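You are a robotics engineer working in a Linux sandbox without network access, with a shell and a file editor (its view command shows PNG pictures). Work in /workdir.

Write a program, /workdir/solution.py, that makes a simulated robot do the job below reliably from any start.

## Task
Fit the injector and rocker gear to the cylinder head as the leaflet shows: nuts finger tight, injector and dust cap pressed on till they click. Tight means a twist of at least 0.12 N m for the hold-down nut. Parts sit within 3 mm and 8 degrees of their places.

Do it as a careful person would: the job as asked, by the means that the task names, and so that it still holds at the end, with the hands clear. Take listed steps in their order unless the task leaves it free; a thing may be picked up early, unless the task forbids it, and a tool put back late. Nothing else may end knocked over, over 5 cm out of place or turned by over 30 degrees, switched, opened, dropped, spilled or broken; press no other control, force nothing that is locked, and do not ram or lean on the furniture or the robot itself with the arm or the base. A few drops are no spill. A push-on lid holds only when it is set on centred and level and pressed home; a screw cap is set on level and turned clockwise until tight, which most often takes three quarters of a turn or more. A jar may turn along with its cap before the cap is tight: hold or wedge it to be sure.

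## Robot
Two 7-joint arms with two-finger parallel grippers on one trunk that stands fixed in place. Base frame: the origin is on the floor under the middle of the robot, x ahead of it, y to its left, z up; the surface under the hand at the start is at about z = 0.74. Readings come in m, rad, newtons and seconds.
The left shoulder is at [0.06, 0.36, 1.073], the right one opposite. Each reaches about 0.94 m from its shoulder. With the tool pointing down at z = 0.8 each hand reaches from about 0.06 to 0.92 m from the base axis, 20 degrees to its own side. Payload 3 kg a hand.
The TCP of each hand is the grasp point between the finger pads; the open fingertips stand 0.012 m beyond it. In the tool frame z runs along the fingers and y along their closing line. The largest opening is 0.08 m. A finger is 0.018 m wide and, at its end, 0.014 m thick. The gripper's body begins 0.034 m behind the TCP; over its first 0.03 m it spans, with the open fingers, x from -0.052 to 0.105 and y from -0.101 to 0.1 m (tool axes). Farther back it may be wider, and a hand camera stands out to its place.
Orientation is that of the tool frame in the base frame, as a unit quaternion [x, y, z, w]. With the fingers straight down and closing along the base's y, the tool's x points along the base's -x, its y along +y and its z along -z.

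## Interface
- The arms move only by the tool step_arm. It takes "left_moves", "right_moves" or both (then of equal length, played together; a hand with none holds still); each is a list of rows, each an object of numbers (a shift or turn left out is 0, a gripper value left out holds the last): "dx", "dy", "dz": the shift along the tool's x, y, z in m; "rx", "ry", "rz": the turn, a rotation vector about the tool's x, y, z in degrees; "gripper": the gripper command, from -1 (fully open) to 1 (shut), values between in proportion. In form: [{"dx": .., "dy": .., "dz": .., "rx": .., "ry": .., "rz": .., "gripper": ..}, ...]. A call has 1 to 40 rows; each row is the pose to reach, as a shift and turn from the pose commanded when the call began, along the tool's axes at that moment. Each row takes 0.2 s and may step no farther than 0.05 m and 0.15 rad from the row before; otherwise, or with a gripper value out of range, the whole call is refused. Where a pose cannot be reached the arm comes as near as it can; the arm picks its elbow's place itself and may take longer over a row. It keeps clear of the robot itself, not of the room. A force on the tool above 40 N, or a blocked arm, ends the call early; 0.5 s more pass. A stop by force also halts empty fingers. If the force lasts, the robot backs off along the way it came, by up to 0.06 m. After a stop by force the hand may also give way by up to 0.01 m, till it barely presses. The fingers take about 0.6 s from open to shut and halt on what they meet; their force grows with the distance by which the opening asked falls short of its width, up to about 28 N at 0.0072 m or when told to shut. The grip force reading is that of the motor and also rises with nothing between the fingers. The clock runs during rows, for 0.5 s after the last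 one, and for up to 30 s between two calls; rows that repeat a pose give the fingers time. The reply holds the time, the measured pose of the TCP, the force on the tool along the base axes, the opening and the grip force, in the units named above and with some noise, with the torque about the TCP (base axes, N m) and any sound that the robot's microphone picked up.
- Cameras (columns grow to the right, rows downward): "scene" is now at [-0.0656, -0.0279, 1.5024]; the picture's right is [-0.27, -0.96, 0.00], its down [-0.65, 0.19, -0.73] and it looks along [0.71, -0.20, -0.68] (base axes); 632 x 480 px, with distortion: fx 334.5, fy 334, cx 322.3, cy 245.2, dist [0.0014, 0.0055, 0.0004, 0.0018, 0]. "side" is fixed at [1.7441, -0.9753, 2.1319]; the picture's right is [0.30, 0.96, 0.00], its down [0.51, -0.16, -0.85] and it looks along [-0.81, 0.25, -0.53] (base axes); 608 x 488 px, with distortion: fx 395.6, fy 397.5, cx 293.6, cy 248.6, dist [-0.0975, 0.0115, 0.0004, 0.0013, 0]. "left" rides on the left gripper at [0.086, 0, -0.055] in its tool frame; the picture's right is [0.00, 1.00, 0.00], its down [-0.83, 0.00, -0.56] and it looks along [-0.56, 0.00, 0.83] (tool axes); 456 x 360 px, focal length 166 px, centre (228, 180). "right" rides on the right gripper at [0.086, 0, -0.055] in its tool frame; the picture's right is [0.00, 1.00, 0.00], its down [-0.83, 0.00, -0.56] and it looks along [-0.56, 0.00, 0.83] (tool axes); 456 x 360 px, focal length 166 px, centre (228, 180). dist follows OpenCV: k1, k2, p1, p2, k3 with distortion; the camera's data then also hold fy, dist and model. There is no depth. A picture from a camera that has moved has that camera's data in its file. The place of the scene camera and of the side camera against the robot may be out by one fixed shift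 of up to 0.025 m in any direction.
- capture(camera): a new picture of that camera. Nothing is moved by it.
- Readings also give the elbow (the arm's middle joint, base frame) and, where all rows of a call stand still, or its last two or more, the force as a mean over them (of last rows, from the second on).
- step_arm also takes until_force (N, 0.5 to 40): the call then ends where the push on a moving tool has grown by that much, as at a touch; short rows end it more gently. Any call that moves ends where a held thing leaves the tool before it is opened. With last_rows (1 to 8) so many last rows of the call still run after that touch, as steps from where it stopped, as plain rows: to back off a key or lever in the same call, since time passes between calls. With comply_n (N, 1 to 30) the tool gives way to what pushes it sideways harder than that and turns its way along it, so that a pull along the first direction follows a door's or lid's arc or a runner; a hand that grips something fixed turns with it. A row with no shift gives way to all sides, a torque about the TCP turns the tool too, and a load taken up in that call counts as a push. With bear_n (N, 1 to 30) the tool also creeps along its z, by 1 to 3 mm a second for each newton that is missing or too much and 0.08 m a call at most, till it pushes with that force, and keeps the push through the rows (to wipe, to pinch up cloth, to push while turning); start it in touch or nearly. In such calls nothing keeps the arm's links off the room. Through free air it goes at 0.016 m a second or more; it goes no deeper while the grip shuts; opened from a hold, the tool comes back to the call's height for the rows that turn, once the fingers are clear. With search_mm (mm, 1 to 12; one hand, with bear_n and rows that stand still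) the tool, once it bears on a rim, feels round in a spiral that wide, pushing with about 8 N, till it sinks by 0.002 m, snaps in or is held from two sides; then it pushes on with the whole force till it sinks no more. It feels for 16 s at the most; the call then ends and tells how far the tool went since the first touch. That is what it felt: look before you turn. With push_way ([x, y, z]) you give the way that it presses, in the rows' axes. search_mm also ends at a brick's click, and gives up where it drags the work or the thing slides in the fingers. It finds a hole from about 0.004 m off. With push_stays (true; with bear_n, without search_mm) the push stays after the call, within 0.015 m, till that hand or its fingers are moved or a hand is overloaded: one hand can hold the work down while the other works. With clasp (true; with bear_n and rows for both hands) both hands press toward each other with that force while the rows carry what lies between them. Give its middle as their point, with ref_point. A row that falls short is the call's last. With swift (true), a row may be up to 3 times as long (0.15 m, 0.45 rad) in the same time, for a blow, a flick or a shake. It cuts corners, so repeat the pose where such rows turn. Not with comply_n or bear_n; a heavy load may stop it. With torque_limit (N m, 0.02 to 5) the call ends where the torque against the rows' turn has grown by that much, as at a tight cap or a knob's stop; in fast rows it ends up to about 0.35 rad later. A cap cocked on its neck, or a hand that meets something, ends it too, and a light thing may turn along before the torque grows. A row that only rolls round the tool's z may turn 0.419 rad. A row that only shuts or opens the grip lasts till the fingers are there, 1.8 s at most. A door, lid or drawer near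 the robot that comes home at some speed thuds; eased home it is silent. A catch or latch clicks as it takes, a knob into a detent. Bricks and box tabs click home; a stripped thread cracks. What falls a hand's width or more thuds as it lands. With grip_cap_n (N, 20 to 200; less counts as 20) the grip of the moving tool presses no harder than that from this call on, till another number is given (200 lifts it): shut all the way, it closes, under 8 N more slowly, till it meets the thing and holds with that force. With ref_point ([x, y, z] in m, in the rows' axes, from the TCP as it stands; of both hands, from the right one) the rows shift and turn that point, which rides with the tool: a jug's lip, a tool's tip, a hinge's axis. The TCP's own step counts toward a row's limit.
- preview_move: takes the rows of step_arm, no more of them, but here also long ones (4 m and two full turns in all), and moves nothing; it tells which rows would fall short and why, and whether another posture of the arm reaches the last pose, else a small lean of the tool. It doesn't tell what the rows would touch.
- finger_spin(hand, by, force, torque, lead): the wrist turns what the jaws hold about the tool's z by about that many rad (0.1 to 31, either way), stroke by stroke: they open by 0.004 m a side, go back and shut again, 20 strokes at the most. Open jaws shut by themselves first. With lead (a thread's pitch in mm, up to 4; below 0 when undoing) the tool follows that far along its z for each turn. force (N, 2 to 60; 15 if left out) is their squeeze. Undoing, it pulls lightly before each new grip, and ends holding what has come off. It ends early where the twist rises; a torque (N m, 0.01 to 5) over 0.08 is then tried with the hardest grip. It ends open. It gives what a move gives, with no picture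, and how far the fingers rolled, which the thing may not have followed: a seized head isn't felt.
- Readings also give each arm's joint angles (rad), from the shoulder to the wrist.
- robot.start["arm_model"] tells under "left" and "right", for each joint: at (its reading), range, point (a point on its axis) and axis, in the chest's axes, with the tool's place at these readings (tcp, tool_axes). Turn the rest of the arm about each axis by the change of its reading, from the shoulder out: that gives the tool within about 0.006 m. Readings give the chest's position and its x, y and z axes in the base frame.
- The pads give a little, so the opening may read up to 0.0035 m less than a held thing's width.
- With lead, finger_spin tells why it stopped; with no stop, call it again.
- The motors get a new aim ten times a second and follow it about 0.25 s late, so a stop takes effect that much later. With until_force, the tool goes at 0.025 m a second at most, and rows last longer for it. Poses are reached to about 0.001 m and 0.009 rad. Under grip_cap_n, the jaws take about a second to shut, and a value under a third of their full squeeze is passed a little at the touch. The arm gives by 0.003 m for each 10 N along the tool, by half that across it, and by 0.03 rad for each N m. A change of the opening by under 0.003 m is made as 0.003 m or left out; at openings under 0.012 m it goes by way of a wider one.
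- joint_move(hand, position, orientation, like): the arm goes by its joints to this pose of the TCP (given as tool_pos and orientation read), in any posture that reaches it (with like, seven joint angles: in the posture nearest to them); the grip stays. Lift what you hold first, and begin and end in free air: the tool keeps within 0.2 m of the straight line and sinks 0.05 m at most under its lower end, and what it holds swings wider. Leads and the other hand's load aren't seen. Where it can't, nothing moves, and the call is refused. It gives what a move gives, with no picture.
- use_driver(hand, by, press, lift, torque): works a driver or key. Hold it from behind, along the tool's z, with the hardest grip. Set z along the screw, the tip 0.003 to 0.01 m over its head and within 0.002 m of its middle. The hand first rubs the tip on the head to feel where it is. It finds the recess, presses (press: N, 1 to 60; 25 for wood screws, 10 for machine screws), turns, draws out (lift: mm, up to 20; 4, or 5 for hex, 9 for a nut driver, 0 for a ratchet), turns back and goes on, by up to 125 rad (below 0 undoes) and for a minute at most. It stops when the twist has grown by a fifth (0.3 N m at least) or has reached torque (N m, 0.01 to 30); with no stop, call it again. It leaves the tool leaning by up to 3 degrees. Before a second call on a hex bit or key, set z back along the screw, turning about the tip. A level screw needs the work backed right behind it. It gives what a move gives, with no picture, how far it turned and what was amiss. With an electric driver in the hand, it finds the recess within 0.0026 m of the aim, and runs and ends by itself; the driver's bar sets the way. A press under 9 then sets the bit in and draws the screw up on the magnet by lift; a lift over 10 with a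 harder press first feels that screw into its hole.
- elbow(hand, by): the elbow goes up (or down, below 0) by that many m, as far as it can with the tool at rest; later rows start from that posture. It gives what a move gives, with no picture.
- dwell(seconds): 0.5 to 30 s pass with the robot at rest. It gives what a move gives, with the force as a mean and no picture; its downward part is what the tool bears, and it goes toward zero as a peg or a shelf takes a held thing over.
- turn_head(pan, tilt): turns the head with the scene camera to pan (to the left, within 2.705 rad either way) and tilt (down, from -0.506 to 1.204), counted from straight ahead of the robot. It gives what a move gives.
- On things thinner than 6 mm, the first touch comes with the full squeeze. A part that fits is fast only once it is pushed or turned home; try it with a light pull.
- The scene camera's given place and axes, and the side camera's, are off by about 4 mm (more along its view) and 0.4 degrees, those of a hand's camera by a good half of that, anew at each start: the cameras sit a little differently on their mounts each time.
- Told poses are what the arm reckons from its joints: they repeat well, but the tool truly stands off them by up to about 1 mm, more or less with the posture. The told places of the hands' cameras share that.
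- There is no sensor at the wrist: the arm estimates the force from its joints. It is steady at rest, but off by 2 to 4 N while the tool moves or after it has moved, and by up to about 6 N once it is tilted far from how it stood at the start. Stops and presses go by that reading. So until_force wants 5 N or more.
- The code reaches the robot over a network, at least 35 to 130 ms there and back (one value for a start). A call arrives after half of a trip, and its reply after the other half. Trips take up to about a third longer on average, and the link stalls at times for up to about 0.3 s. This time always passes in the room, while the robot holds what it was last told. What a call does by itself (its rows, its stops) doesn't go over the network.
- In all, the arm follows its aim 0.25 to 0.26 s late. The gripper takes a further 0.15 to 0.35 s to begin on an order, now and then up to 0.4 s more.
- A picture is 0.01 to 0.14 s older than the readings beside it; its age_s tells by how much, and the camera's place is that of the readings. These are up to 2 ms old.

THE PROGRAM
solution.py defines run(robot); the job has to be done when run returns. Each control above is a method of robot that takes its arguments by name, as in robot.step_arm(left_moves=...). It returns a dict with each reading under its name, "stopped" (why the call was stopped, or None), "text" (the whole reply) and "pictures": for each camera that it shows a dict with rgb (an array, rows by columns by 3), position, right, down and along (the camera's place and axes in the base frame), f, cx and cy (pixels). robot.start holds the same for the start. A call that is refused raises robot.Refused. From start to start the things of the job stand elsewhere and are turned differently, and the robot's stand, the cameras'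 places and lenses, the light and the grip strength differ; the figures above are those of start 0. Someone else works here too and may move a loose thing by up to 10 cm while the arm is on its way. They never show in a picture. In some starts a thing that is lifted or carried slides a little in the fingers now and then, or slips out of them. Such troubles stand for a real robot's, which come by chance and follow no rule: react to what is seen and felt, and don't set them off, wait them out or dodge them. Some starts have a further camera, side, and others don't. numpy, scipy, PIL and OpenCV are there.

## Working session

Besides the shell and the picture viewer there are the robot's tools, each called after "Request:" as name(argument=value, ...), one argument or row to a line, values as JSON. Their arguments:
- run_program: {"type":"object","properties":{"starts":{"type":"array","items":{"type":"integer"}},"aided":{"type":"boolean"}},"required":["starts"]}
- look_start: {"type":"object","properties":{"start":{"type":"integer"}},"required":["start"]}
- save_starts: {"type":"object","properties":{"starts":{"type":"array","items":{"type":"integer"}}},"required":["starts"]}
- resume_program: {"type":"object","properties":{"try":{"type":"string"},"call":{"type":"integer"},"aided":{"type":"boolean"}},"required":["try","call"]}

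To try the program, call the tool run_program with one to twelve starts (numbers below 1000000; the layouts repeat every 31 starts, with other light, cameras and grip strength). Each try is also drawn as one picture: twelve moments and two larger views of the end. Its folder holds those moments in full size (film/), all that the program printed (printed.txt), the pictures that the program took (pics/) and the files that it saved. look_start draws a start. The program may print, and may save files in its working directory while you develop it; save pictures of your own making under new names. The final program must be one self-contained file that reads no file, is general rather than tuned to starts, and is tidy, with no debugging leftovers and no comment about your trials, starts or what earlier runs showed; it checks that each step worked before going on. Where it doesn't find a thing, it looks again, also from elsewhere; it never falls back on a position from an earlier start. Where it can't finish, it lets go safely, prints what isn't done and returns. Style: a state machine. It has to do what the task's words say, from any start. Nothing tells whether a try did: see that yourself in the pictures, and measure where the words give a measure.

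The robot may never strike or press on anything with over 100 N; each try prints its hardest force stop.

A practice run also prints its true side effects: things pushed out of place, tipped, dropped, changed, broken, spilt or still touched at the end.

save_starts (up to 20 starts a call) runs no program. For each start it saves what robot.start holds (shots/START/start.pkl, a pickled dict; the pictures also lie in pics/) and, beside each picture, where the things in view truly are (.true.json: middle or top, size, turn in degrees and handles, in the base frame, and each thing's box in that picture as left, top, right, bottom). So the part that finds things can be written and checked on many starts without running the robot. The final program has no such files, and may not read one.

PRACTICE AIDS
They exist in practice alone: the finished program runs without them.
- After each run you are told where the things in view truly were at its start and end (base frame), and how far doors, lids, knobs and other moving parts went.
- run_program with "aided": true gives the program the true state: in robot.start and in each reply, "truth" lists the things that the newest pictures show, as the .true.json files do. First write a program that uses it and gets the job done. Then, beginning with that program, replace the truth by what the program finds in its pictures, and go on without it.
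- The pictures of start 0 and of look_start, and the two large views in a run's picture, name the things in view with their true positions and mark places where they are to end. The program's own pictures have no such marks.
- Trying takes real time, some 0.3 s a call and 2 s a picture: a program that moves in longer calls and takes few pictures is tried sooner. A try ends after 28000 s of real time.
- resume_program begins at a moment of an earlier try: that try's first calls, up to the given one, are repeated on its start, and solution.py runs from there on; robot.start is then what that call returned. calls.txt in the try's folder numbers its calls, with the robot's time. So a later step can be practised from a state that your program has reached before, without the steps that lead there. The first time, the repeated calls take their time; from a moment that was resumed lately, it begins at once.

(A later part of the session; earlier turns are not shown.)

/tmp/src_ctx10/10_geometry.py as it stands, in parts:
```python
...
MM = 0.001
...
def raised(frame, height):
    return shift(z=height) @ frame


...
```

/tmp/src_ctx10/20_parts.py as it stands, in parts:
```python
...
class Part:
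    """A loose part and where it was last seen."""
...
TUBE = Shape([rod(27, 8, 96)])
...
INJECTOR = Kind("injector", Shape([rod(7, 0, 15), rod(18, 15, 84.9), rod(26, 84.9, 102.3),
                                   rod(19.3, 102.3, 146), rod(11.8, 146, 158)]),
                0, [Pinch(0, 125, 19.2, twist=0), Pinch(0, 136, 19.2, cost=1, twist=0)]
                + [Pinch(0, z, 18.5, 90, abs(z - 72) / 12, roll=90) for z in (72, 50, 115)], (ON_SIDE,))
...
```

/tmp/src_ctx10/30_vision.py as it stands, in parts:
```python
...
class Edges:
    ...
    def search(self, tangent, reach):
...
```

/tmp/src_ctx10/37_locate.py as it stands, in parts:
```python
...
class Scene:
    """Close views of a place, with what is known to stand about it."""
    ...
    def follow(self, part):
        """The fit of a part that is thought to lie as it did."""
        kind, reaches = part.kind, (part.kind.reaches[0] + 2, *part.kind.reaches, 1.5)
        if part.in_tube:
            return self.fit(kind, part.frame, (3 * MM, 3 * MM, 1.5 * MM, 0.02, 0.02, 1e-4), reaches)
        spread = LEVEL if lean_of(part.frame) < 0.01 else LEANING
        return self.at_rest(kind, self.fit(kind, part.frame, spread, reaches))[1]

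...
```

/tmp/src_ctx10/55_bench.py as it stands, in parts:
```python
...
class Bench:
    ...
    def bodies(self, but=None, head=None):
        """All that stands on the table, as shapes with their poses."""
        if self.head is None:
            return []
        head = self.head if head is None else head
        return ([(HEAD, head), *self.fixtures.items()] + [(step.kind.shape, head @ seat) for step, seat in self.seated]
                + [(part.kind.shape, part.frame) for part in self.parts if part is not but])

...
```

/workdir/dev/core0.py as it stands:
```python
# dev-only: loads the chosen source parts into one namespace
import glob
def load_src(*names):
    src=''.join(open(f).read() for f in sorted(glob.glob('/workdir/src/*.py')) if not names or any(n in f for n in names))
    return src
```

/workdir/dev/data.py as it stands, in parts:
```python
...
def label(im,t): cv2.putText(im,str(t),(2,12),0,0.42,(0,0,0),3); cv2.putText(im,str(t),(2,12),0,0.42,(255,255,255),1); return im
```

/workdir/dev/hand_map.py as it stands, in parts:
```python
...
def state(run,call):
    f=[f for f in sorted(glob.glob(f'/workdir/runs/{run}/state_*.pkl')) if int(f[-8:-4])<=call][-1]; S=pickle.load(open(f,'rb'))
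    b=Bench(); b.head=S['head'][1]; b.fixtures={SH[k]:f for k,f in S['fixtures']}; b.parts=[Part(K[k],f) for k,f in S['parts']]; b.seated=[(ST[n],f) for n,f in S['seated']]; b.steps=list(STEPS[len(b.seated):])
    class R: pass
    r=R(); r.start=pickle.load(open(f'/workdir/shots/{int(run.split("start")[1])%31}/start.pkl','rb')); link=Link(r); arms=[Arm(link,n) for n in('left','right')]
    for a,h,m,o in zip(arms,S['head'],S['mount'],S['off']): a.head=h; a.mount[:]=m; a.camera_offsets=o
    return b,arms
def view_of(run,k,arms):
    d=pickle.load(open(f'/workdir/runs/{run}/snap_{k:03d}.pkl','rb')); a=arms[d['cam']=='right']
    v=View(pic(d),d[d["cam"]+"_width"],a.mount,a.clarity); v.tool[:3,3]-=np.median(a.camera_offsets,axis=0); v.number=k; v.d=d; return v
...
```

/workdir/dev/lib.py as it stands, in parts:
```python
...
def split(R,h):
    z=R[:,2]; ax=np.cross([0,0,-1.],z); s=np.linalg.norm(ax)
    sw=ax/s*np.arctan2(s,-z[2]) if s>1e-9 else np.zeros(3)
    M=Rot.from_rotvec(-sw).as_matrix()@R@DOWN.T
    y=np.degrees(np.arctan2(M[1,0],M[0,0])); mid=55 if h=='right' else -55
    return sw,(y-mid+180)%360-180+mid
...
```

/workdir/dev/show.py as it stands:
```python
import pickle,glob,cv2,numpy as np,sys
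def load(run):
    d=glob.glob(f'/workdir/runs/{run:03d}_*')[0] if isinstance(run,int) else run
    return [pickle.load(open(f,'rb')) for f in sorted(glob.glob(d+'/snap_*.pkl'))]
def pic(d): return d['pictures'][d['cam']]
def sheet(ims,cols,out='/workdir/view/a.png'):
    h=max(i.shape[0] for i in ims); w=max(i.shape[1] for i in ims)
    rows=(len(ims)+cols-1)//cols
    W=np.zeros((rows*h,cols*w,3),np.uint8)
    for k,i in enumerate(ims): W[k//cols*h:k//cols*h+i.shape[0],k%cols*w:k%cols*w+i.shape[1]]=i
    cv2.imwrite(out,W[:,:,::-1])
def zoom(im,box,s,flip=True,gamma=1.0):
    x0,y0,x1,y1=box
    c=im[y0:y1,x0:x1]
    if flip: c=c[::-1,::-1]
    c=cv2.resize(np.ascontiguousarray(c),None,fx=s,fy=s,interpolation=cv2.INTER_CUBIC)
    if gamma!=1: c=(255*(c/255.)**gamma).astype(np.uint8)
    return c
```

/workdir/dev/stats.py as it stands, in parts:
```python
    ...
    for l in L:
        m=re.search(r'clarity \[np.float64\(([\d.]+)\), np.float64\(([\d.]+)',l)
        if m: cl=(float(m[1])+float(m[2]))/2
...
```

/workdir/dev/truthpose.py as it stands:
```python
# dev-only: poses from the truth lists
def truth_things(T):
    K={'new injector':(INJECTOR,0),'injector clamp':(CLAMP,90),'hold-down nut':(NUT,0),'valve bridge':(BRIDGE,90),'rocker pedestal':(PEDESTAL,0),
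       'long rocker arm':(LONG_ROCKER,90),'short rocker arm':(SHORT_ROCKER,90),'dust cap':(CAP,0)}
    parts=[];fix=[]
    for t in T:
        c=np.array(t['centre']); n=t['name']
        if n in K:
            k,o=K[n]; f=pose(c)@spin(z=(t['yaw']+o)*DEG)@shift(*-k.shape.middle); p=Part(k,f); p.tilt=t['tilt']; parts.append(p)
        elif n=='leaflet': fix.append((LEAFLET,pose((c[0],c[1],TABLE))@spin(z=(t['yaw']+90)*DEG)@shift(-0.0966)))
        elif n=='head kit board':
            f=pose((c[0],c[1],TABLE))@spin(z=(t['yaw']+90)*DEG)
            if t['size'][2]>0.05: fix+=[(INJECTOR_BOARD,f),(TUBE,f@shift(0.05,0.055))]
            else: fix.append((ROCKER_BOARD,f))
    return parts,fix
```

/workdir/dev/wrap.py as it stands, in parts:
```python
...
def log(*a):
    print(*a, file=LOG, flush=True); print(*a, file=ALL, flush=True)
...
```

```bash
cd /workdir && cat src/20_parts.py
```

```text
# ---------------------------------------------------------------- the work

TABLE = 0.74
BOARD = 8 * MM
DOWN = spin(y=np.pi)
UPRIGHT, ON_SIDE, ON_OTHER_SIDE, ON_BACK = (spin(x=roll * DEG) for roll in (0, 90, -90, 180))
ON_END = spin(y=90 * DEG)
TILTS = (0, 20, 32, 90, 108)
VALVES = ((14, 34), (-38, 34), (38, -34), (-14, -34))


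def head_shape():
    """The cylinder head; its origin is on the table under the injector bore."""
    solids = [box(-90, 110, -76, 76, 94, 104.2, 17.8), box(-92, 112, -108, 108, 0, 8.5),
              rod(32, 102, 124), box(60, 93, -54, 54, 102, 121),
              rod(24.3, 102, 142.3, -66), rod(9.5, 142.3, 169, -66)]
    hulls = [box(-89, 109, -75, 75, 8, 94, 18)]
    for y in (34, -34):
        solids.append(rod(8.9, 121, 200, 76, y))
    for x, y in VALVES:
        solids += [rod(28.5, 144.7, 147.7, x, y), rod(7.2, 147.7, 157.5, x, y)]
        hulls.append(rod(28, 102, 144.7, x, y, corners=12))
    rims = [rim(18.6, 124), rim(14.5, 104.2, -70, 56), rim(14.5, 104.2, -70, -56)]
    guards = [box(-90, 110, -76, 76, 0, 104), box(-25, 70, -82, 82, 0, 80),
              box(-64, -36, -104, 104, 0, 32), box(56, 84, -104, 104, 0, 32)]
    return Shape(solids, rims, hulls, 2.5 * MM, guards)


def rocker_shape(length):
    arm = [(-length - 7, 17.1), (-10, 10.7), (-10, 22), (-length - 1, 23.4), (-length - 7, 21.7)]
    tail = [(10, 10.7), (42, 14.8), (42, 20.6), (10, 22)]
    return Shape([box(-11.6, 11.6, -14, 14, 0, 23, 2), rod(17, -16.2, 16.2, 0, 12.4, ALONG_Y),
                  Solid(arm, -7.5, 7.5, ALONG_Y), Solid(tail, -7.5, 7.5, ALONG_Y),
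                  rod(8, 6, 30, 35), rod(12.6, 20.6, 26.4, 35), rod(12, 7.5, 11.5, -length)],
                 [rim(10.6, 23), rim(10.6, 0, facing=-1)], [rod(7, 11.5, 18, -length, corners=8)])


def board_shape(half_x, half_y, *solids):
    return Shape([box(-half_x, half_x, -half_y, half_y, 0, 8), *solids], spacing=4 * MM)


def marks_of(board):
    """The label and the rim of a board, which look much like the edges of a part."""
    x, y, _ = board.corners.max(0) / MM
    return Shape([box(-x, 14 - x, -31, 31, 7, 8), box(-x, 1 - x, -y, y, 0, 8), box(x - 1, x, -y, y, 0, 8),
                  box(-x, x, -y, 1 - y, 0, 8), box(-x, x, y - 1, y, 0, 8)], spacing=0.1)


def table_edges():
    """Short strips along the edges of the table, in the head's frame."""
    return ([box(x - 8, x + 8, y, y + 100, -5, 0) for x in (-390, 428) for y in range(-600, 600, 100)]
            + [box(x, x + 100, y - 11, y + 11, -5, 0) for x in range(-390, 400, 100) for y in (-610, 610)])


class Pinch:
    """A way to hold a part: the point between the pads, the jaws' heading and the part's width.

    A pinch that is not firm serves only to move the part to a better place. One with a roll takes a part that
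    has fallen over by so much. The part may be let go at any of the tilts about the jaws, which turns it over.
    Twist is the angle from which the shutting jaws still draw the part square."""

    def __init__(self, x, z, width, heading=0.0, cost=0.0, y=0.0, twist=60, firm=True, tilts=(0,), roll=0):
        self.frame = shift(x * MM, y * MM, z * MM) @ spin(x=-roll * DEG) @ spin(z=heading * DEG)
        self.width, self.twist, self.roll = width * MM, twist * DEG, roll * DEG
        self.firm, self.tilts, self.tips = firm and not roll, tilts, any(tilts)
        self.cost = cost + 32 * (bool(roll) and not self.tips)


def rocker_pinches(*along_arm):
    return ([Pinch(0, 10, 32.4, twist=0)] + [Pinch(x, 15, 15, cost=0.5 + abs(x) / 25) for x in (25, *along_arm)]
            + [Pinch(0, 10, 35, heading, 3, twist=0, firm=False) for heading in (42, -42)]
            + [Pinch(0, 12, 23.2, 90, 3, y, twist=0, firm=False, tilts=TILTS) for y in (12.8, -12.8)]
            + [Pinch(0, 11.5, 23, y=roll / 15, twist=30, roll=roll) for roll in (90, -90)]
            + [Pinch(x, 16, 15, roll=180) for x in (25, -25)])


class Kind:
    """A sort of part. It looks the same after a turn by period; a period of 0 means round.

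    The first of its attitudes is the one in which it is taken from the table, the others are those after a fall."""

    def __init__(self, name, shape, period, pinches, attitudes=(UPRIGHT, ON_SIDE, ON_OTHER_SIDE, ON_BACK)):
        self.name, self.shape, self.period, self.pinches, self.attitudes = name, shape, period, pinches, attitudes
        self.turns = np.array([spin(z=turn) for turn in np.arange(0, 2 * np.pi - 1e-6, period or 15 * DEG)])
        self.skin = shape.skin(4 * MM)
        self.centre = np.average([solid.centre for solid in shape.solids], 0,
                                 [np.ptp(solid.corners, axis=0).prod() for solid in shape.solids])
        self.size = np.ptp(shape.corners, axis=0)
        self.is_small = self.size.max() < 0.03
        self.reaches = (3, 2) if self.is_small else (6, 4, 3, 2)

    def headings(self, attitude, step):
        return np.arange(0, self.period if attitude is UPRIGHT else 2 * np.pi, step)


class Part:
    """A loose part and where it was last seen."""

    def __init__(self, kind, frame):
        self.kind, self.frame = kind, frame

    @property
    def middle(self):
        return carry(self.frame, self.kind.shape.middle)

    @property
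    def in_tube(self):
        return self.kind is INJECTOR and lean_of(self.frame) < 0.5


HEAD = head_shape()
TUBE = Shape([rod(27, 8, 96)])
INJECTOR_BOARD = board_shape(95, 100)
ROCKER_BOARD = board_shape(100, 115, box(-49, -35, 64, 80, 8, 15.5), box(-25, -11, 0, 16, 8, 15.5),
                           rod(8, 8, 18, 45, 72), rod(8, 8, 18, 45, 8))
BOARDS = (INJECTOR_BOARD, ROCKER_BOARD)
MARKS = {HEAD: Shape(table_edges(), hulls=HEAD.solids, spacing=0.1), **{board: marks_of(board) for board in BOARDS}}
LEAFLET = Shape([Solid([(0, 0), (193, 0), (152, 265), (149, 265)], -210, 210, ALONG_Y)], spacing=6 * MM)
INJECTOR = Kind("injector", Shape([rod(7, 0, 15), rod(18, 15, 84.9), rod(26, 84.9, 102.3),
                                   rod(19.3, 102.3, 146), rod(11.8, 146, 158)]),
                0, [Pinch(0, 125, 19.2, twist=0), Pinch(0, 136, 19.2, cost=1, twist=0)]
                + [Pinch(0, z, 18.5, 90, abs(z - 72) / 12, roll=90) for z in (72, 50, 115)], (ON_SIDE,))
CLAMP = Kind("clamp", Shape([rod(34.8, 0, 11.3), rod(25.8, 0, 11.3, -66), box(-56, -12, -8.5, 8.5, 0.5, 10.5)],
                            [rim(d, z, x, facing=side) for d, x in ((21, 0), (11, -66))
                             for z, side in ((11.3, 1), (0, -1))]),
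             2 * np.pi, [Pinch(-35, 7, 17)]
             + [Pinch(x, 7, width, heading, 2, twist=0)
                for x, width in ((0, 34.8), (-66, 25.8)) for heading in range(0, 180, 30)], (UPRIGHT,))
NUT = Kind("nut", Shape([rod(19.4, 0, 2.7), rod(17.3, 2.7, 12.6, corners=6)],
                        [rim(10.2, 12.6), rim(10.2, 0, facing=-1)], spacing=MM),
           np.pi / 3, [Pinch(0, 7.5, 15, twist=30, tilts=TILTS), Pinch(0, 3, 19.4, roll=180)]
           + [Pinch(0, z, width, cost=2, twist=30, firm=False, tilts=TILTS) for z, width in ((9, 15), (4, 19.4))])
BRIDGE = Kind("bridge", Shape([box(-34, 34, -7.5, 7.5, 0, 11.2, 5.5), rod(14, 11.2, 14.2)],
                              [rim(8.5, 0, x, facing=-1) for x in (26, -26)]),
              np.pi, [Pinch(x, 7, 15, cost=abs(x) / 25) for x in (0, 10, -10, 20, -20)]
              + [Pinch(0, 7, 68, 90, 3, twist=0, tilts=TILTS)]
              + [Pinch(x, 5.6, width, roll=roll) for x in (18, -18) for width, roll in ((11.2, 90), (15, 180))],
              (UPRIGHT, ON_SIDE, ON_BACK))
PEDESTAL = Kind("pedestal", Shape([box(-51.3, 51.3, -16.1, 16.1, 0, 38.5), box(-50.2, 50.2, 14.3, 16.5, 38.5, 42.9),
                                   box(-50.2, 50.2, -16.5, -14.3, 38.5, 42.9)],
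                                  [rim(10.9, z, x, facing=side) for x in (33.8, -33.8)
                                   for z, side in ((38.5, 1), (0, -1))]),
                np.pi, [Pinch(x, 34, 33, cost=abs(x) / 8) for x in (0, 10, -10, 18, -18)]
                + [Pinch(x, z, width, 0, 2 + abs(x) / 10, y, twist=30, firm=False, tilts=tilts, roll=roll)
                   for x in (20, -20, 34, -34)
                   for y, z, width, tilts, roll in ((0, 24, 33, (0, 20, 90), 0), (6, 21.4, 42.9, (90,), 90))]
                + [Pinch(0, 21.4, 42.9, y=9, roll=90), Pinch(0, 8, 33, roll=180)], (UPRIGHT, ON_SIDE, ON_BACK, ON_END))
LONG_ROCKER = Kind("long rocker", rocker_shape(88), 2 * np.pi, rocker_pinches(-25, -50, -75))
SHORT_ROCKER = Kind("short rocker", rocker_shape(64), 2 * np.pi, rocker_pinches(-25, -50))
CAP = Kind("dust cap", Shape([rod(17.5, 0, 14.5)], [rim(12, 0, facing=-1)], spacing=MM),
           0, [Pinch(0, 7.5, 17.5, twist=0, tilts=TILTS), Pinch(0, 7, 17.5, twist=0, roll=180)])


class Step:
    """One picture of the leaflet: a part, its seat on the head and how it is made fast.

    The part meets its counterpart at entry above the seat, and the hand lowers it freely to rest above it.
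    The hand may be pitched against the part by so many degrees."""

    def __init__(self, name, kind, seat, entry, rest=0.0, finish=None, heading=0.0, pitch=25):
        self.name, self.kind, self.finish, self.pitch = name, kind, finish, pitch * DEG
        self.seat = shift(*np.array(seat) * MM) @ spin(z=heading)
        self.entry, self.rest = entry * MM, rest * MM


STEPS = (
    Step("injector", INJECTOR, (0, 0, 40), 84, 2, "press", pitch=50),
    Step("clamp", CLAMP, (0, 0, 142), 56, 4),
    Step("clamp nut", NUT, (-66, 0, 154), 15, 8.5, "tighten", pitch=5),
    Step("left bridge", BRIDGE, (-12, 34, 153), 5),
    Step("right bridge", BRIDGE, (12, -34, 153), 5),
    Step("pedestal", PEDESTAL, (76, 0, 121.5), 79, 6, heading=np.pi / 2),
    Step("long rocker", LONG_ROCKER, (76, 34, 160.5), 40),
    Step("short rocker", SHORT_ROCKER, (76, -34, 160.5), 40),
    Step("left rocker nut", NUT, (76, 34, 184), 16, 8.5, "tighten", pitch=5),
    Step("right rocker nut", NUT, (76, -34, 184), 16, 8.5, "tighten", pitch=5),
    Step("dust cap", CAP, (0, 0, 186), 12, 2, "press"),
)
```

```bash
cd /workdir && python3 - <<'E'
exec(open('/workdir/dev/hand_map.py').read())
ims=[]
for run,k in (('030_start224',58),('030_start224',69),('030_start224',71),('030_start224',88),('030_start223',89),('030_start223',100)):
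    d=pickle.load(open(f'/workdir/runs/{run}/snap_{k:03d}.pkl','rb')); ims.append(label(np.ascontiguousarray(pic(d)['rgb'][::-1,::-1]),f'{run[-3:]} {k} {d["tag"]}'))
im=np.vstack([np.hstack(ims[:3]),np.hstack(ims[3:])]); cv2.imwrite('/workdir/view/b.png',im[:,:,::-1])
E
cat src/35_atlas.py
```

```text
# ---------------------------------------------------------------- finding things on the table

class Atlas:
    """Pictures laid onto level planes over the table, in which the outlines of things are sought.

    The things' middles lie within half of the centre, and they reach no farther than radius."""

    def __init__(self, views, bodies, centre, half, radius, cell=2.5 * MM):
        self.views, self.cell, self.layer, self.margin = views, cell, 1.6 * cell, int(radius / cell) + 1
        axes = [np.arange(c - h - radius, c + h + radius, cell, dtype=np.float32) for c, h in zip(centre, half)]
        self.places = np.stack(np.meshgrid(*axes, indexing="ij"), -1)
        self.middles = self.places[self.margin:-self.margin, self.margin:-self.margin]
        self.free = [view.free_pixels(bodies) for view in views]
        self.layers = {}

    def laid(self, height):
        """Each picture's colours on a level plane, and how much each cell of it is worth."""
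        points = np.dstack([self.places, np.full(self.places.shape[:2], height, np.float32)])
        for view, free in zip(self.views, self.free):
            local = cv2.transform(points, inverse(view.camera)[:3])
            pixels = view.pixels(local).astype(np.float32)
            drop = view.camera[2, 3] - height
            sharpness = (drop / np.maximum(local[..., 2], 0.02) / np.linalg.norm(local, axis=2)) ** 2
            worth = cv2.remap(free, pixels, None, cv2.INTER_NEAREST) * (local[..., 2] > 0.03) * sharpness
            if worth.any():
                yield cv2.remap(view.rgb, pixels, None, cv2.INTER_LINEAR).astype(np.float32), worth.astype(np.float32)

    def edges(self, layer):
        """The direction of the edges on a layer, as cosine and sine of twice their angle."""
        if layer not in self.layers:
            total, weight = np.zeros((2, *self.places.shape[:2]), np.float32), 0.5
            for colours, worth in self.laid(TABLE + layer * self.layer):
                tones = np.sqrt(colours + 10)
                along_x, along_y = (cv2.Sobel(tones, -1, *order) for order in ((0, 1), (1, 0)))
                xx, yy, xy = (cv2.transform(product, np.ones((1, 3)))
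                              for product in (along_x ** 2, along_y ** 2, along_x * along_y))
                total += np.array([xx - yy, 2 * xy]) * (worth / (xx + yy + 25))
                weight = weight + worth
            self.layers[layer] = total / weight
        return self.layers[layer]

    def yellowness(self, height):
        """How much less blue than green a level plane shows, compared with most of it."""
        total, weight = np.zeros(self.places.shape[:2], np.float32), 0.3
        for colours, worth in self.laid(height):
            tint = np.log((colours[..., 1] + 12) / (colours[..., 2] + 12))
            total += (tint - np.percentile(tint[worth > 0.1 * worth.max()], 60)) * worth
            weight = weight + worth
        return total / weight

    def summed(self, field, points, weights):
        """The weighted sum of the field over the points, as they are moved to each cell."""
        rows, columns = self.middles.shape[:2]
        total = np.zeros((rows, columns), np.float32)
        for (row, column), weight in zip(np.round(points[:, :2] / self.cell).astype(int) + self.margin, weights):
            cv2.scaleAdd(field[row:row + rows, column:column + columns], weight, total, total)
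        return total

    def votes(self, shape, frame):
        """How well the shape's upper edges match the pictures if it is moved to each cell."""
        up = frame[2, :3]
        upper = shape.sharp & (np.maximum(shape.first @ up, shape.second @ up) > 0.45)
        points = carry(frame, shape.points[upper])
        across = shape.tangents[upper] @ frame[:2, :3].T
        angles, lengths = np.arctan2(across[:, 0], -across[:, 1]), shape.lengths[upper]
        layers = np.round((points[:, 2] - TABLE) / self.layer).astype(int)
        return sum(self.summed(field, points[layers == layer], (lengths * wave(2 * angles))[layers == layer])
                   for layer in np.unique(layers)
                   for field, wave in zip(self.edges(layer), (np.cos, np.sin))) / lengths.sum()

    def best(self, frames, merit_of, count):
        """The merits and poses of the best places to which one of the frames can be moved."""
        merit = np.full(self.middles.shape[:2], -1, np.float32)
        which = np.zeros(merit.shape, int)
        for index, frame in enumerate(frames):
            votes = merit_of(frame)
            which[votes > merit] = index
            merit = np.maximum(merit, votes)
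        size = 2 * int(12 * MM / self.cell) + 1
        tops = np.argwhere((merit >= cv2.dilate(merit, np.ones((size, size)))) & (merit > 0))
        tops = sorted(map(tuple, tops), key=lambda cell: -merit[cell])[:count]
        return [(merit[cell], shift(*self.middles[cell]) @ frames[which[cell]]) for cell in tops]

    def outlines(self, shape, headings, count=1, attitude=UPRIGHT, floors=(TABLE,)):
        """The likeliest poses of a shape that lies in that attitude on one of the floors."""
        lying = grounded(shape, attitude @ shift(*-shape.middle))
        frames = [shift(z=floor) @ spin(z=heading) @ lying for floor in floors for heading in headings]
        return [frame for _, frame in self.best(frames, functools.partial(self.votes, shape), count)]

    def yellow_spots(self, count):
        """The middles of small yellow things."""
        def merit_of(frame):
            blurred = cv2.GaussianBlur(np.maximum(self.yellowness(frame[2, 3]), 0), (0, 0), 5 * MM / self.cell)
            return blurred[self.margin:-self.margin, self.margin:-self.margin]
        frames = [shift(z=TABLE + height * MM) for height in (7, 11, 15)]
        return [frame[:3, 3] for merit, frame in self.best(frames, merit_of, count) if merit > 0.08]

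    def paper_edges(self, width, headings, count):
        """The poses of straight edges behind which the wood gives way to paper of that width."""
        paleness = -self.yellowness(TABLE)
        along = np.arange(-width / 2 - 0.04, width / 2 + 0.04, self.cell)
        strips = np.array([(x, y, 0) for x in np.array([-9, -5, 5, 9]) * MM for y in along])
        weights = np.sign(strips[:, 0]) * np.where(np.abs(strips[:, 1]) < width / 2, 1, -1) / len(along)
        frames = [shift(z=TABLE) @ spin(z=heading) for heading in headings]
        edges = self.best(frames, lambda frame: self.summed(paleness, carry(frame, strips), weights), count)
        return [frame for _, frame in edges]
```

View /workdir/view/b.png

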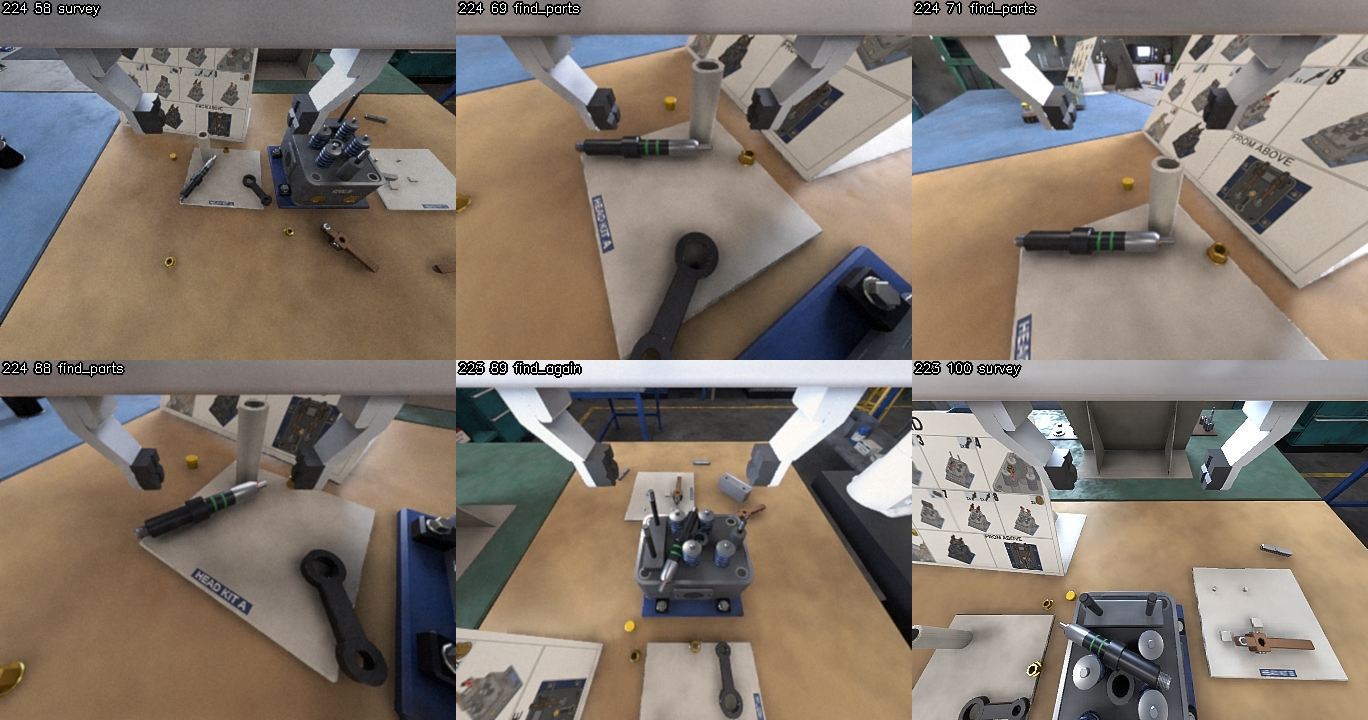

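```bash
cd /workdir && grep -H -E "EXC.*(does not sit right|is not on the head|not tight|does not go on|did not click)" runs/0[12]*/log.txt runs/030*/log.txt | sed 's/runs\///; s/\/log.txt:  EXC Setback//' | sort | uniq -c; sed -n 95,263p src/10_geometry.py
```

```text
      4 014_start7('the right bridge does not go on')
     11 020_start33('the left rocker nut does not go on')
     12 020_start62('the clamp nut does not go on')
      1 020_start69('the short rocker is not on the head')
      1 022_start120('the right bridge is not on the head')
      1 023_start124('the clamp is not on the head')
      1 023_start124('the clamp nut is not on the head')
      1 023_start128('the clamp is not on the head')
      1 023_start128('the clamp nut is not on the head')
      1 023_start128('the left bridge is not on the head')
      1 023_start130('the clamp is not on the head')
      1 023_start130('the clamp nut is not on the head')
      1 023_start130('the left bridge does not sit right')
      1 023_start131('the clamp is not on the head')
      1 023_start131('the clamp nut is not on the head')
      1 023_start131('the left bridge is not on the head')
      1 023_start132('the clamp does not sit right')
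      1 023_start132('the clamp nut is not on the head')
      1 023_start132('the left bridge is not on the head')
      1 023_start133('the clamp does not sit right')
      1 023_start133('the clamp nut is not on the head')
      1 023_start133('the left bridge is not on the head')
      1 023_start133('the long rocker is not on the head')
      1 023_start133('the pedestal is not on the head')
      1 023_start133('the right bridge does not sit right')
      1 023_start133('the right bridge is not on the head')
      1 023_start135('the clamp does not sit right')
      1 023_start135('the clamp nut is not on the head')
      1 023_start135('the left bridge is not on the head')
      1 023_start138('the clamp is not on the head')
      1 023_start138('the clamp nut is not on the head')
      1 023_start138('the left bridge is not on the head')
      1 023_start150('the clamp does not sit right')
      1 023_start150('the clamp nut is not on the head')
      1 023_start150('the left bridge is not on the head')
      1 023_start151('the clamp does not sit right')
      1 023_start151('the clamp nut is not on the head')
      1 023_start151('the left bridge is not on the head')
      1 024_start164('the right bridge does not sit right')
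      1 024_start169('the pedestal does not sit right')
     12 026_start207('the injector did not click')
      1 026_start207('the injector does not go on')
      1 030_start226('the right bridge does not sit right')
ALONG_Y = spin(x=np.pi / 2)
ALONG_X = pose(turn=np.array([[0.0, 0, 1], [1, 0, 0], [0, 1, 0]]))


def circle(radius, x=0.0, y=0.0, corners=32):
    angles = np.arange(corners) * 2 * np.pi / corners
    return np.c_[x + radius * np.cos(angles), y + radius * np.sin(angles)]


def oblong(x0, x1, y0, y1, radius=0.0):
    if not radius:
        return np.array([(x0, y0), (x1, y0), (x1, y1), (x0, y1)], float)
    centres = [(x1 - radius, y1 - radius), (x0 + radius, y1 - radius),
               (x0 + radius, y0 + radius), (x1 - radius, y0 + radius)]
    angles = np.linspace(0, np.pi / 2, 6)
    return np.array([(x + radius * np.cos(a + k * np.pi / 2), y + radius * np.sin(a + k * np.pi / 2))
                     for k, (x, y) in enumerate(centres) for a in angles])


class Solid:
    """A convex prism, given in millimetres by its anticlockwise outline and two heights."""

    def __init__(self, outline, z0, z1, place=np.eye(4)):
        outline = np.asarray(outline, float)
        count = len(outline)
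        sides = unit(np.roll(outline, -1, 0) - outline)
        self.low = carry(place, np.c_[outline, np.full(count, z0)]) * MM
        self.high = carry(place, np.c_[outline, np.full(count, z1)]) * MM
        self.axis = place[:3, 2]
        self.sides = np.c_[sides[:, 1], -sides[:, 0], np.zeros(count)] @ place[:3, :3].T
        self.normals = np.vstack([self.sides, self.axis, -self.axis])
        self.offsets = (self.normals * np.vstack([self.low, self.high[:1], self.low[:1]])).sum(1)
        self.corners = np.vstack([self.low, self.high])
        self.centre = self.corners.mean(0)
        self.radius = np.linalg.norm(self.corners - self.centre, axis=1).max()

    def distance(self, points):
        """A lower bound of the distance to the solid; below zero inside it."""
        return (points @ self.normals.T - self.offsets).max(1)

    def hides(self, eye, points, skin):
        """Which points lie behind the solid, grown by skin, as seen from the eye."""
        rays = points - eye
        hidden = np.zeros(len(points), bool)
        off_axis = np.linalg.norm(np.cross(unit(rays), self.centre - eye), axis=1)
        near = np.flatnonzero(off_axis < self.radius + 2 * abs(skin))
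        if len(near):
            rate = rays[near] @ self.normals.T
            rate[np.abs(rate) < 1e-12] = 1e-12
            crossing = (self.offsets + skin - self.normals @ eye) / rate
            enter = np.where(rate < 0, crossing, 0).max(1)
            leave = np.where(rate > 0, crossing, 1).min(1)
            hidden[near] = np.maximum(enter, 0) < np.minimum(leave, 1)
        return hidden

    def top(self, places):
        """The height of the upper surface over each of the places (x, y)."""
        upward = self.normals[:, 2] > 0.02
        normals = self.normals[upward]
        heights = (self.offsets[upward] - places @ normals[:, :2].T) / normals[:, 2]
        return np.clip(heights.min(-1), self.corners[:, 2].min(), self.corners[:, 2].max())

    def moved(self, frame):
        twin = copy.copy(self)
        twin.corners, twin.normals = carry(frame, self.corners), self.normals @ frame[:3, :3].T
        twin.offsets = self.offsets + twin.normals @ frame[:3, 3]
        return twin

    def skin(self, spacing):
        """Points all over the surface."""
        def steps(length):
            return np.linspace(0, 1, int(np.linalg.norm(length, axis=-1).max() / spacing) + 2)[:, None]
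        ring = np.vstack([a + steps(b - a)[:-1] * (b - a) for a, b in zip(self.low, np.roll(self.low, -1, 0))])
        rise, spokes = self.high[0] - self.low[0], ring - self.low.mean(0)
        walls = (ring + steps(rise)[:, None] * rise).reshape(-1, 3)
        floor = (ring - steps(spokes)[1:, None] * spokes).reshape(-1, 3)
        points = np.vstack([walls, floor, floor + rise])
        return points[np.unique(np.round(points / spacing * 1.5), axis=0, return_index=True)[1]]

    def edges(self):
        """Each edge as its two ends and the normals of the two faces that meet there."""
        count = len(self.low)
        for k in range(count):
            after = (k + 1) % count
            yield self.low[k], self.low[after], self.sides[k], -self.axis
            yield self.high[k], self.high[after], self.sides[k], self.axis
            yield self.low[k], self.high[k], self.sides[k - 1], self.sides[k]


def box(x0, x1, y0, y1, z0, z1, radius=0.0):
    return Solid(oblong(x0, x1, y0, y1, radius), z0, z1)


def rod(diameter, z0, z1, x=0.0, y=0.0, place=np.eye(4), corners=32):
    return Solid(circle(diameter / 2, x, y, corners), z0, z1, place)


def rim(diameter, z, x=0.0, y=0.0, facing=1.0):
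    """The edges of a round hole in a level face."""
    ring = np.c_[circle(diameter / 2, x, y, 24), np.full(24, z)] * MM
    return [(ring[k - 1], ring[k], facing * UP, facing * UP) for k in range(24)]


class Shape:
    """A rigid body: its solids, and points strewn along the edges that a camera can see.

    Hulls are solids whose edges do not show, and guards are room that the hands keep out of."""

    def __init__(self, solids, rims=(), hulls=(), spacing=1.5 * MM, guards=()):
        self.solids, self.guards = list(solids) + list(hulls), list(guards)
        self.holes = [np.array([edge[0] for edge in edges]) for edges in rims]
        edges = [edge for solid in solids for edge in solid.edges()] + [e for r in rims for e in r]
        start, end, first, second = (np.array(column) for column in zip(*edges))
        lengths = np.linalg.norm(end - start, axis=1)
        counts = self.share_out(lengths, spacing)
        which = np.repeat(np.arange(len(edges)), counts)
        along = np.concatenate([(np.arange(n) + 0.5) / n for n in counts])
        points = start[which] + (end - start)[which] * along[:, None]
        first, second = first[which], second[which]
        keep = self.exposed(points, first, second)
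        self.points, self.first, self.second = points[keep], first[keep], second[keep]
        self.tangents = unit(end - start)[which][keep]
        self.lengths = (lengths / counts)[which][keep]
        bend = (self.first * self.second).sum(1)
        self.sharp = (bend < 0.9) | (bend > 1 - 1e-9)
        self.corners = np.vstack([solid.corners for solid in solids])
        self.middle = (self.corners.min(0) + self.corners.max(0)) / 2

    @staticmethod
    def share_out(lengths, spacing):
        return np.maximum(np.round(lengths / spacing), 1).astype(int)

    def exposed(self, points, first, second):
        """Drops points that are buried in a solid or lie where two faces run on flush."""
        def inside(direction):
            return self.distance(points + 0.2 * MM * direction) < -0.02 * MM
        crease = np.abs((first * second).sum(1)) < 0.9
        one, other, both = inside(first - second), inside(second - first), inside(first + second)
        return ~np.where(crease, (one & other) | ((one | other) & ~both), both)

    def skin(self, spacing):
        """Points all over the surface, but for the mouths of the holes."""
        points = np.vstack([solid.skin(spacing) for solid in self.solids])
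        for ring in self.holes:
            points = points[np.linalg.norm(points - ring.mean(0), axis=1) > np.ptp(ring[:, 0]) / 2 + 0.5 * MM]
        return points

    def distance(self, points):
        return np.min([solid.distance(points) for solid in self.solids], axis=0)

    def hides(self, eye, points, skin):
        hidden = np.zeros(len(points), bool)
        for solid in self.solids:
            hidden[~hidden] = solid.hides(eye, points[~hidden], skin)
        return hidden

    def seen_from(self, eye):
        """The indices of the edge points that show, and which of them are on an outline."""
        to_eye = unit(eye - self.points)
        one, other = (to_eye * self.first).sum(1), (to_eye * self.second).sum(1)
        outline = one * other < 0
        shown = np.flatnonzero(outline | (self.sharp & (one > 0.05) & (other > 0.05)))
        shown = shown[~self.hides(eye, self.points[shown], -0.25 * MM)]
        return shown, outline[shown]


def grounded(shape, frame):
    """The pose, raised or lowered until the shape's lowest corner is at height nought."""
    return raised(frame, -carry(frame, shape.corners)[:, 2].min())
```

```bash
cd /workdir && for r in 020_start69 022_start120 024_start164 024_start169; do echo "#### $r"; grep -B9 -A3 -E "EXC.*(does not sit right|is not on the head)" runs/$r/log.txt | grep -v see_head | sed 's/stops so far: [0-9]*, the hardest at [0-9]* N\( | \)\?//' | cut -c1-170; done
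```

```text
#### 020_start69
  see_held short rocker v[100] sup 0.23  change [ 0.3 -0.  -0.1][-0. -0.  0.] err [-0.2  3.5  0.1] true tilt 2 yaw -76.0
== insert [short rocker] #435 t=799 cpu=94 mb=223 pic 101 held [ 0.3  0.3 18.8][   0.3 -178.1   -0.2]
  #436 t=802 step_a r n=10 {'until_force': 9} pos=[ 715.9 -143.8  923.1] F=[0.9, 0.6, -1.2] w=35.3 g=38.7 h=3.6 stopped in row 10 (right hand): touch
  #437 t=803 step_a r n=2 {'until_force': 9} pos=[ 715.8 -143.7  923. ] F=[0.8, 0.3, -1.7] w=35.3 g=38.7 h=3.5 stopped in row 2 (right hand): touch
== release [short rocker] #437 t=803 cpu=94 mb=223 pic 101
  #438 t=804 step_a r n=1  pos=[ 715.9 -143.7  923.2] F=[0.9, 0.3, 0.6] w=41.2 g=0.1  
== check [short rocker] #439 t=806 cpu=94 mb=223 pic 101
  EXC Setback('the short rocker is not on the head')
== find_again [short rocker] #441 t=806 cpu=94 mb=223 pic 102
  recognise short rocker v[102, 103] sup 0.42 moved [2.  0.8 0.1][2.5 1.8 1.6] at [ 746.3 -115.6  747.8] lean 3 err [  30.7   27.3 -154.9] true tilt 5 yaw -76.0
== choose [short rocker] #447 t=815 cpu=100 mb=223 pic 104
#### 022_start120
  see_held bridge v[82] sup 0.31  change [-0.1 -0.4 -0.2][-0.   0.6  0.2] err [-1.2  0.4 -0.9] true tilt 2 yaw -89.0
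== insert [right bridge] #338 t=669 cpu=102 mb=223 pic 83 held [-18.9  -0.9  21.4][   1.4 -168.7    0.9]
  #339 t=670 step_a r n=3 {'until_force': 9} pos=[725.7   4.7 912.5] F=[2.3, -1.5, 4.7] w=14.9 g=21.8 h=1.8 
== release [right bridge] #339 t=670 cpu=102 mb=223 pic 83
  #340 t=672 step_a r n=1  pos=[725.8   3.8 912.7] F=[1.8, -3.1, -0.1] w=21.3 g=1.0  
  #341 t=673 step_a r n=3  pos=[725.7   4.6 941. ] F=[1.1, -0.9, -2.3] w=20.8 g=0.0  heard: thud
== check [right bridge] #342 t=674 cpu=102 mb=223 pic 83
  EXC Setback('the right bridge is not on the head')
== find_again [right bridge] #344 t=675 cpu=103 mb=223 pic 84
  recognise nothing at [702.9   5.4 851.3]
== survey [right bridge] #350 t=683 cpu=104 mb=223 pic 86
#### 024_start164
  see_held skipped
== insert [right bridge] #304 t=668 cpu=104 mb=233 pic 73 held [-7.3  0.1 21.3][   0.  -156.5    0.6]
  #305 t=670 step_a r n=3 {'until_force': 9} pos=[ 668.5 -144.4  910.8] F=[-1.7, 0.3, 0.2] w=14.4 g=34.2 h=1.2 stopped in row 3 (right hand): touch
  #306 t=671 step_a r n=1 {'until_force': 9} pos=[ 668.3 -144.6  910.8] F=[0.2, -0.3, 3.5] w=14.4 g=33.6 h=1.1 
== release [right bridge] #306 t=671 cpu=104 mb=233 pic 73
  #307 t=672 step_a r n=1  pos=[ 668.3 -144.6  910.8] F=[-1.7, -0.3, -1.6] w=20.5 g=0.0  
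== check [right bridge] #309 t=674 cpu=104 mb=233 pic 73
  EXC Setback('the right bridge does not sit right')
== choose [right bridge] #311 t=675 cpu=105 mb=233 pic 74
== inspect [right bridge] #311 t=675 cpu=106 mb=233 pic 74 plan right cost 1.5 pitch 4 x 20 depth 3.2 open 27 seat True lean 4
  follow d=4.2 bridge v[74, 75] sup 0.47 moved [ 1.   0.  -0.3][-0. -0.  1.] at [ 651.  -144.1  897.3] lean 0 err [ 0.  -0.1  4.4] true tilt 0 yaw -90.0
#### 024_start169
  see_held pedestal v[110] sup 0.38  change [-0.1  0.   0. ][ 0.   0.1 -0.1] err [-0.2  0.1  0.9] true tilt 1 yaw 90.0
== insert [pedestal] #469 t=938 cpu=192 mb=255 pic 111 held [ 0.3  0.6 42.8][  -0.1 -179.9    0. ]
  #470 t=941 step_a r n=16 {'until_force': 9} pos=[ 716.9 -309.2  911.2] F=[-2.3, -1.7, -1.4] w=33.0 g=25.9 h=6.3 
== release [pedestal] #470 t=941 cpu=192 mb=255 pic 111
  #471 t=942 step_a r n=1  pos=[ 716.7 -309.7  912.1] F=[-0.6, 0.1, -1.8] w=38.9 g=0.1  
== check [pedestal] #472 t=944 cpu=192 mb=255 pic 111
  EXC Setback('the pedestal does not sit right')
== choose [pedestal] #474 t=945 cpu=192 mb=255 pic 112
== inspect [pedestal] #474 t=945 cpu=195 mb=255 pic 112 plan right cost 3.0 pitch 0 x 0 depth 1.2 open 47 seat True lean 10
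  follow d=4.1 pedestal v[112, 113] sup 0.32 moved [-0.4  0.4 -0.6][-0.  -0.   0.1] at [ 716.3 -310.6  860.9] lean 0 err [ 0.3 -0.6 -0.7] true tilt 0 yaw 90.0
```

```bash
cd /workdir && cat /tmp/ed.py; cat dev/data.py | head -40; cat > /tmp/t_tube.py <<'E'
exec(open('/workdir/dev/hand_map.py').read())
out=[]
for d in sorted(glob.glob('/workdir/runs/02[569]_*')+glob.glob('/workdir/runs/030_*')):
    run=d.split('/')[-1]; L=open(d+'/log.txt').read()
    import re
    m=re.search(r'== choose \[injector\] #(\d+)',L)
    b,arms=state(run,int(m.group(1))); cl=eval(re.search(r'clarity (\[.*\])',L).group(1).replace('np.float64',''))
    for a,c in zip(arms,cl): a.clarity=c
    views=[view_of(run,k,arms) for k in range(20)]
    inj=[p for p in b.parts if p.kind is INJECTOR][0]; b.parts=[]
    st=Part(INJECTOR, raised(b.fixtures[TUBE], 12 * MM))
    c=[Scene(v,st.middle,b.bodies()).follow(st).certainty for v in (views,views[:10])]
    out.append(c); print(run,np.round(c,2),cl)
E
python3 /tmp/t_tube.py
```

```text
def sub(f,a,b):
    f='/workdir/src/'+f if not f.startswith('/') else f
    s=open(f).read(); assert s.count(a)==1,(f,s.count(a),a); open(f,'w').write(s.replace(a,b))
import sys,time,glob,os; sys.path.insert(0,'/workdir/dev')
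from core0 import load_src
exec(load_src()); exec(open('/workdir/dev/truthpose.py').read())
from show import *
np.set_printoptions(precision=2,suppress=True,linewidth=190)
def p6(f): return f"{np.round(f[:3,3]*1000,1)}{np.round(turn_of(f)/DEG,1)}"
class Data:
    def __init__(s,d):
        s.dir=d; s.start=int(d.split('start')[-1]); s.snaps=load(d); t=pickle.load(open(d+'/truth.pkl','rb'))
        s.T=t['T']; s.head=dict(zip(('left','right'),t['head'])); s.mount=dict(zip(('left','right'),t['mount'])); s.off=dict(zip(('left','right'),t['off']))
        s.parts,s.fix=truth_things(s.T)
    def views(s,tag,hand=None):
        out=[]
        for k,d in enumerate(s.snaps):
            if d['tag'] in ([tag] if isinstance(tag,str) else tag) and hand in (None,d['cam']):
                v=View(pic(d),d[d['cam']+'_width'],s.mount[d['cam']],0.65); v.tool[:3,3]-=s.off[d['cam']]; v.number=k; v.hand=d['cam']; v.truth=d.get('truth'); out.append(v)
        return out
def datasets(*starts):
    L=sorted((os.path.dirname(f) for f in glob.glob('/workdir/runs/*/truth.pkl')),key=lambda d:int(d.split('start')[-1]))
    for d in L:
        if not starts or int(d.split('start')[-1]) in starts: yield Data(d)
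def overlay(view,items,size=300,pad=12,box=None,gamma=0.75,others=()):
    E=[Edges(view,sh,f,2,others) for sh,f in items]; E=[e for e in E if e.count]
    if box is None:
        at=np.vstack([e.at for e in E]) if E else np.array([[0,0],[456,360.]])
        lo=np.maximum(at.min(0)-pad,0).astype(int); hi=np.minimum(at.max(0)+pad,[456,360]).astype(int)
    else: lo,hi=np.array(box[:2]),np.array(box[2:])
    s=size/max(hi-lo)
    im=cv2.resize(view.rgb[lo[1]:hi[1],lo[0]:hi[0]],None,fx=s,fy=s,interpolation=cv2.INTER_CUBIC)
    im=(255*(np.clip(im,0,255)/255)**gamma).astype(np.uint8)
    for e in E:
      for p,o in zip(e.at,e.outline):
        q=(p-lo+0.5)*s-0.5; cv2.circle(im,(int(q[0]*16),int(q[1]*16)),9,(255,0,0) if o else (0,255,0),-1,cv2.LINE_AA,4)
    return np.ascontiguousarray(im[::-1,::-1])
def label(im,t): cv2.putText(im,str(t),(2,12),0,0.42,(0,0,0),3); cv2.putText(im,str(t),(2,12),0,0.42,(255,255,255),1); return im
025_start159 [0.87 0.91] [0.64, 0.62]
025_start161 [0.8  0.86] [0.69, 0.62]
025_start162 [0.9  0.92] [0.69, 0.68]
025_start166 [0.9  1.01] [0.71, 0.63]
025_start181 [0.89 0.85] [0.54, 0.63]
025_start191 [0.84 0.88] [0.53, 0.65]
025_start198 [0.95 0.93] [0.66, 0.69]
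025_start199 [0.93 0.9 ] [0.63, 0.68]
025_start201 [0.83 0.88] [0.65, 0.68]
025_start202 [1.   0.99] [0.56, 0.68]
025_start205 [0.89 0.92] [0.65, 0.65]
025_start206 [0.87 0.89] [0.69, 0.67]
026_start161 [0.81 0.87] [0.69, 0.62]
026_start205 [0.89 0.93] [0.65, 0.66]
026_start207 [1.06 1.02] [0.51, 0.67]
026_start209 [0.96 0.98] [0.67, 0.7]
026_start210 [0.88 0.89] [0.71, 0.72]
026_start211 [0.84 0.86] [0.64, 0.67]
026_start214 [0.82 0.88] [0.68, 0.56]
026_start215 [0.83 0.89] [0.65, 0.64]
026_start216 [0.76 0.84] [0.66, 0.54]
029_start205 [0.89 0.92] [0.65, 0.65]
029_start207 [1.04 1.  ] [0.51, 0.68]
029_start217 [0.77 0.85] [0.65, 0.56]
029_start218 [0.77 0.82] [0.61, 0.57]
029_start220 [0.96 0.96] [0.68, 0.71]
029_start222 [0.7  0.83] [0.68, 0.53]
029_start236 [0.86 0.91] [0.68, 0.71]
029_start238 [0.87 0.93] [0.62, 0.62]
030_start223 [0.99 0.95] [0.61, 0.71]
030_start224 [0.82 0.85] [0.65, 0.59]
030_start225 [1.01 1.02] [0.7, 0.69]
030_start226 [0.86 0.89] [0.64, 0.64]
030_start227 [0.87 0.92] [0.67, 0.68]
030_start228 [0.85 0.99] [0.68, 0.66]
```

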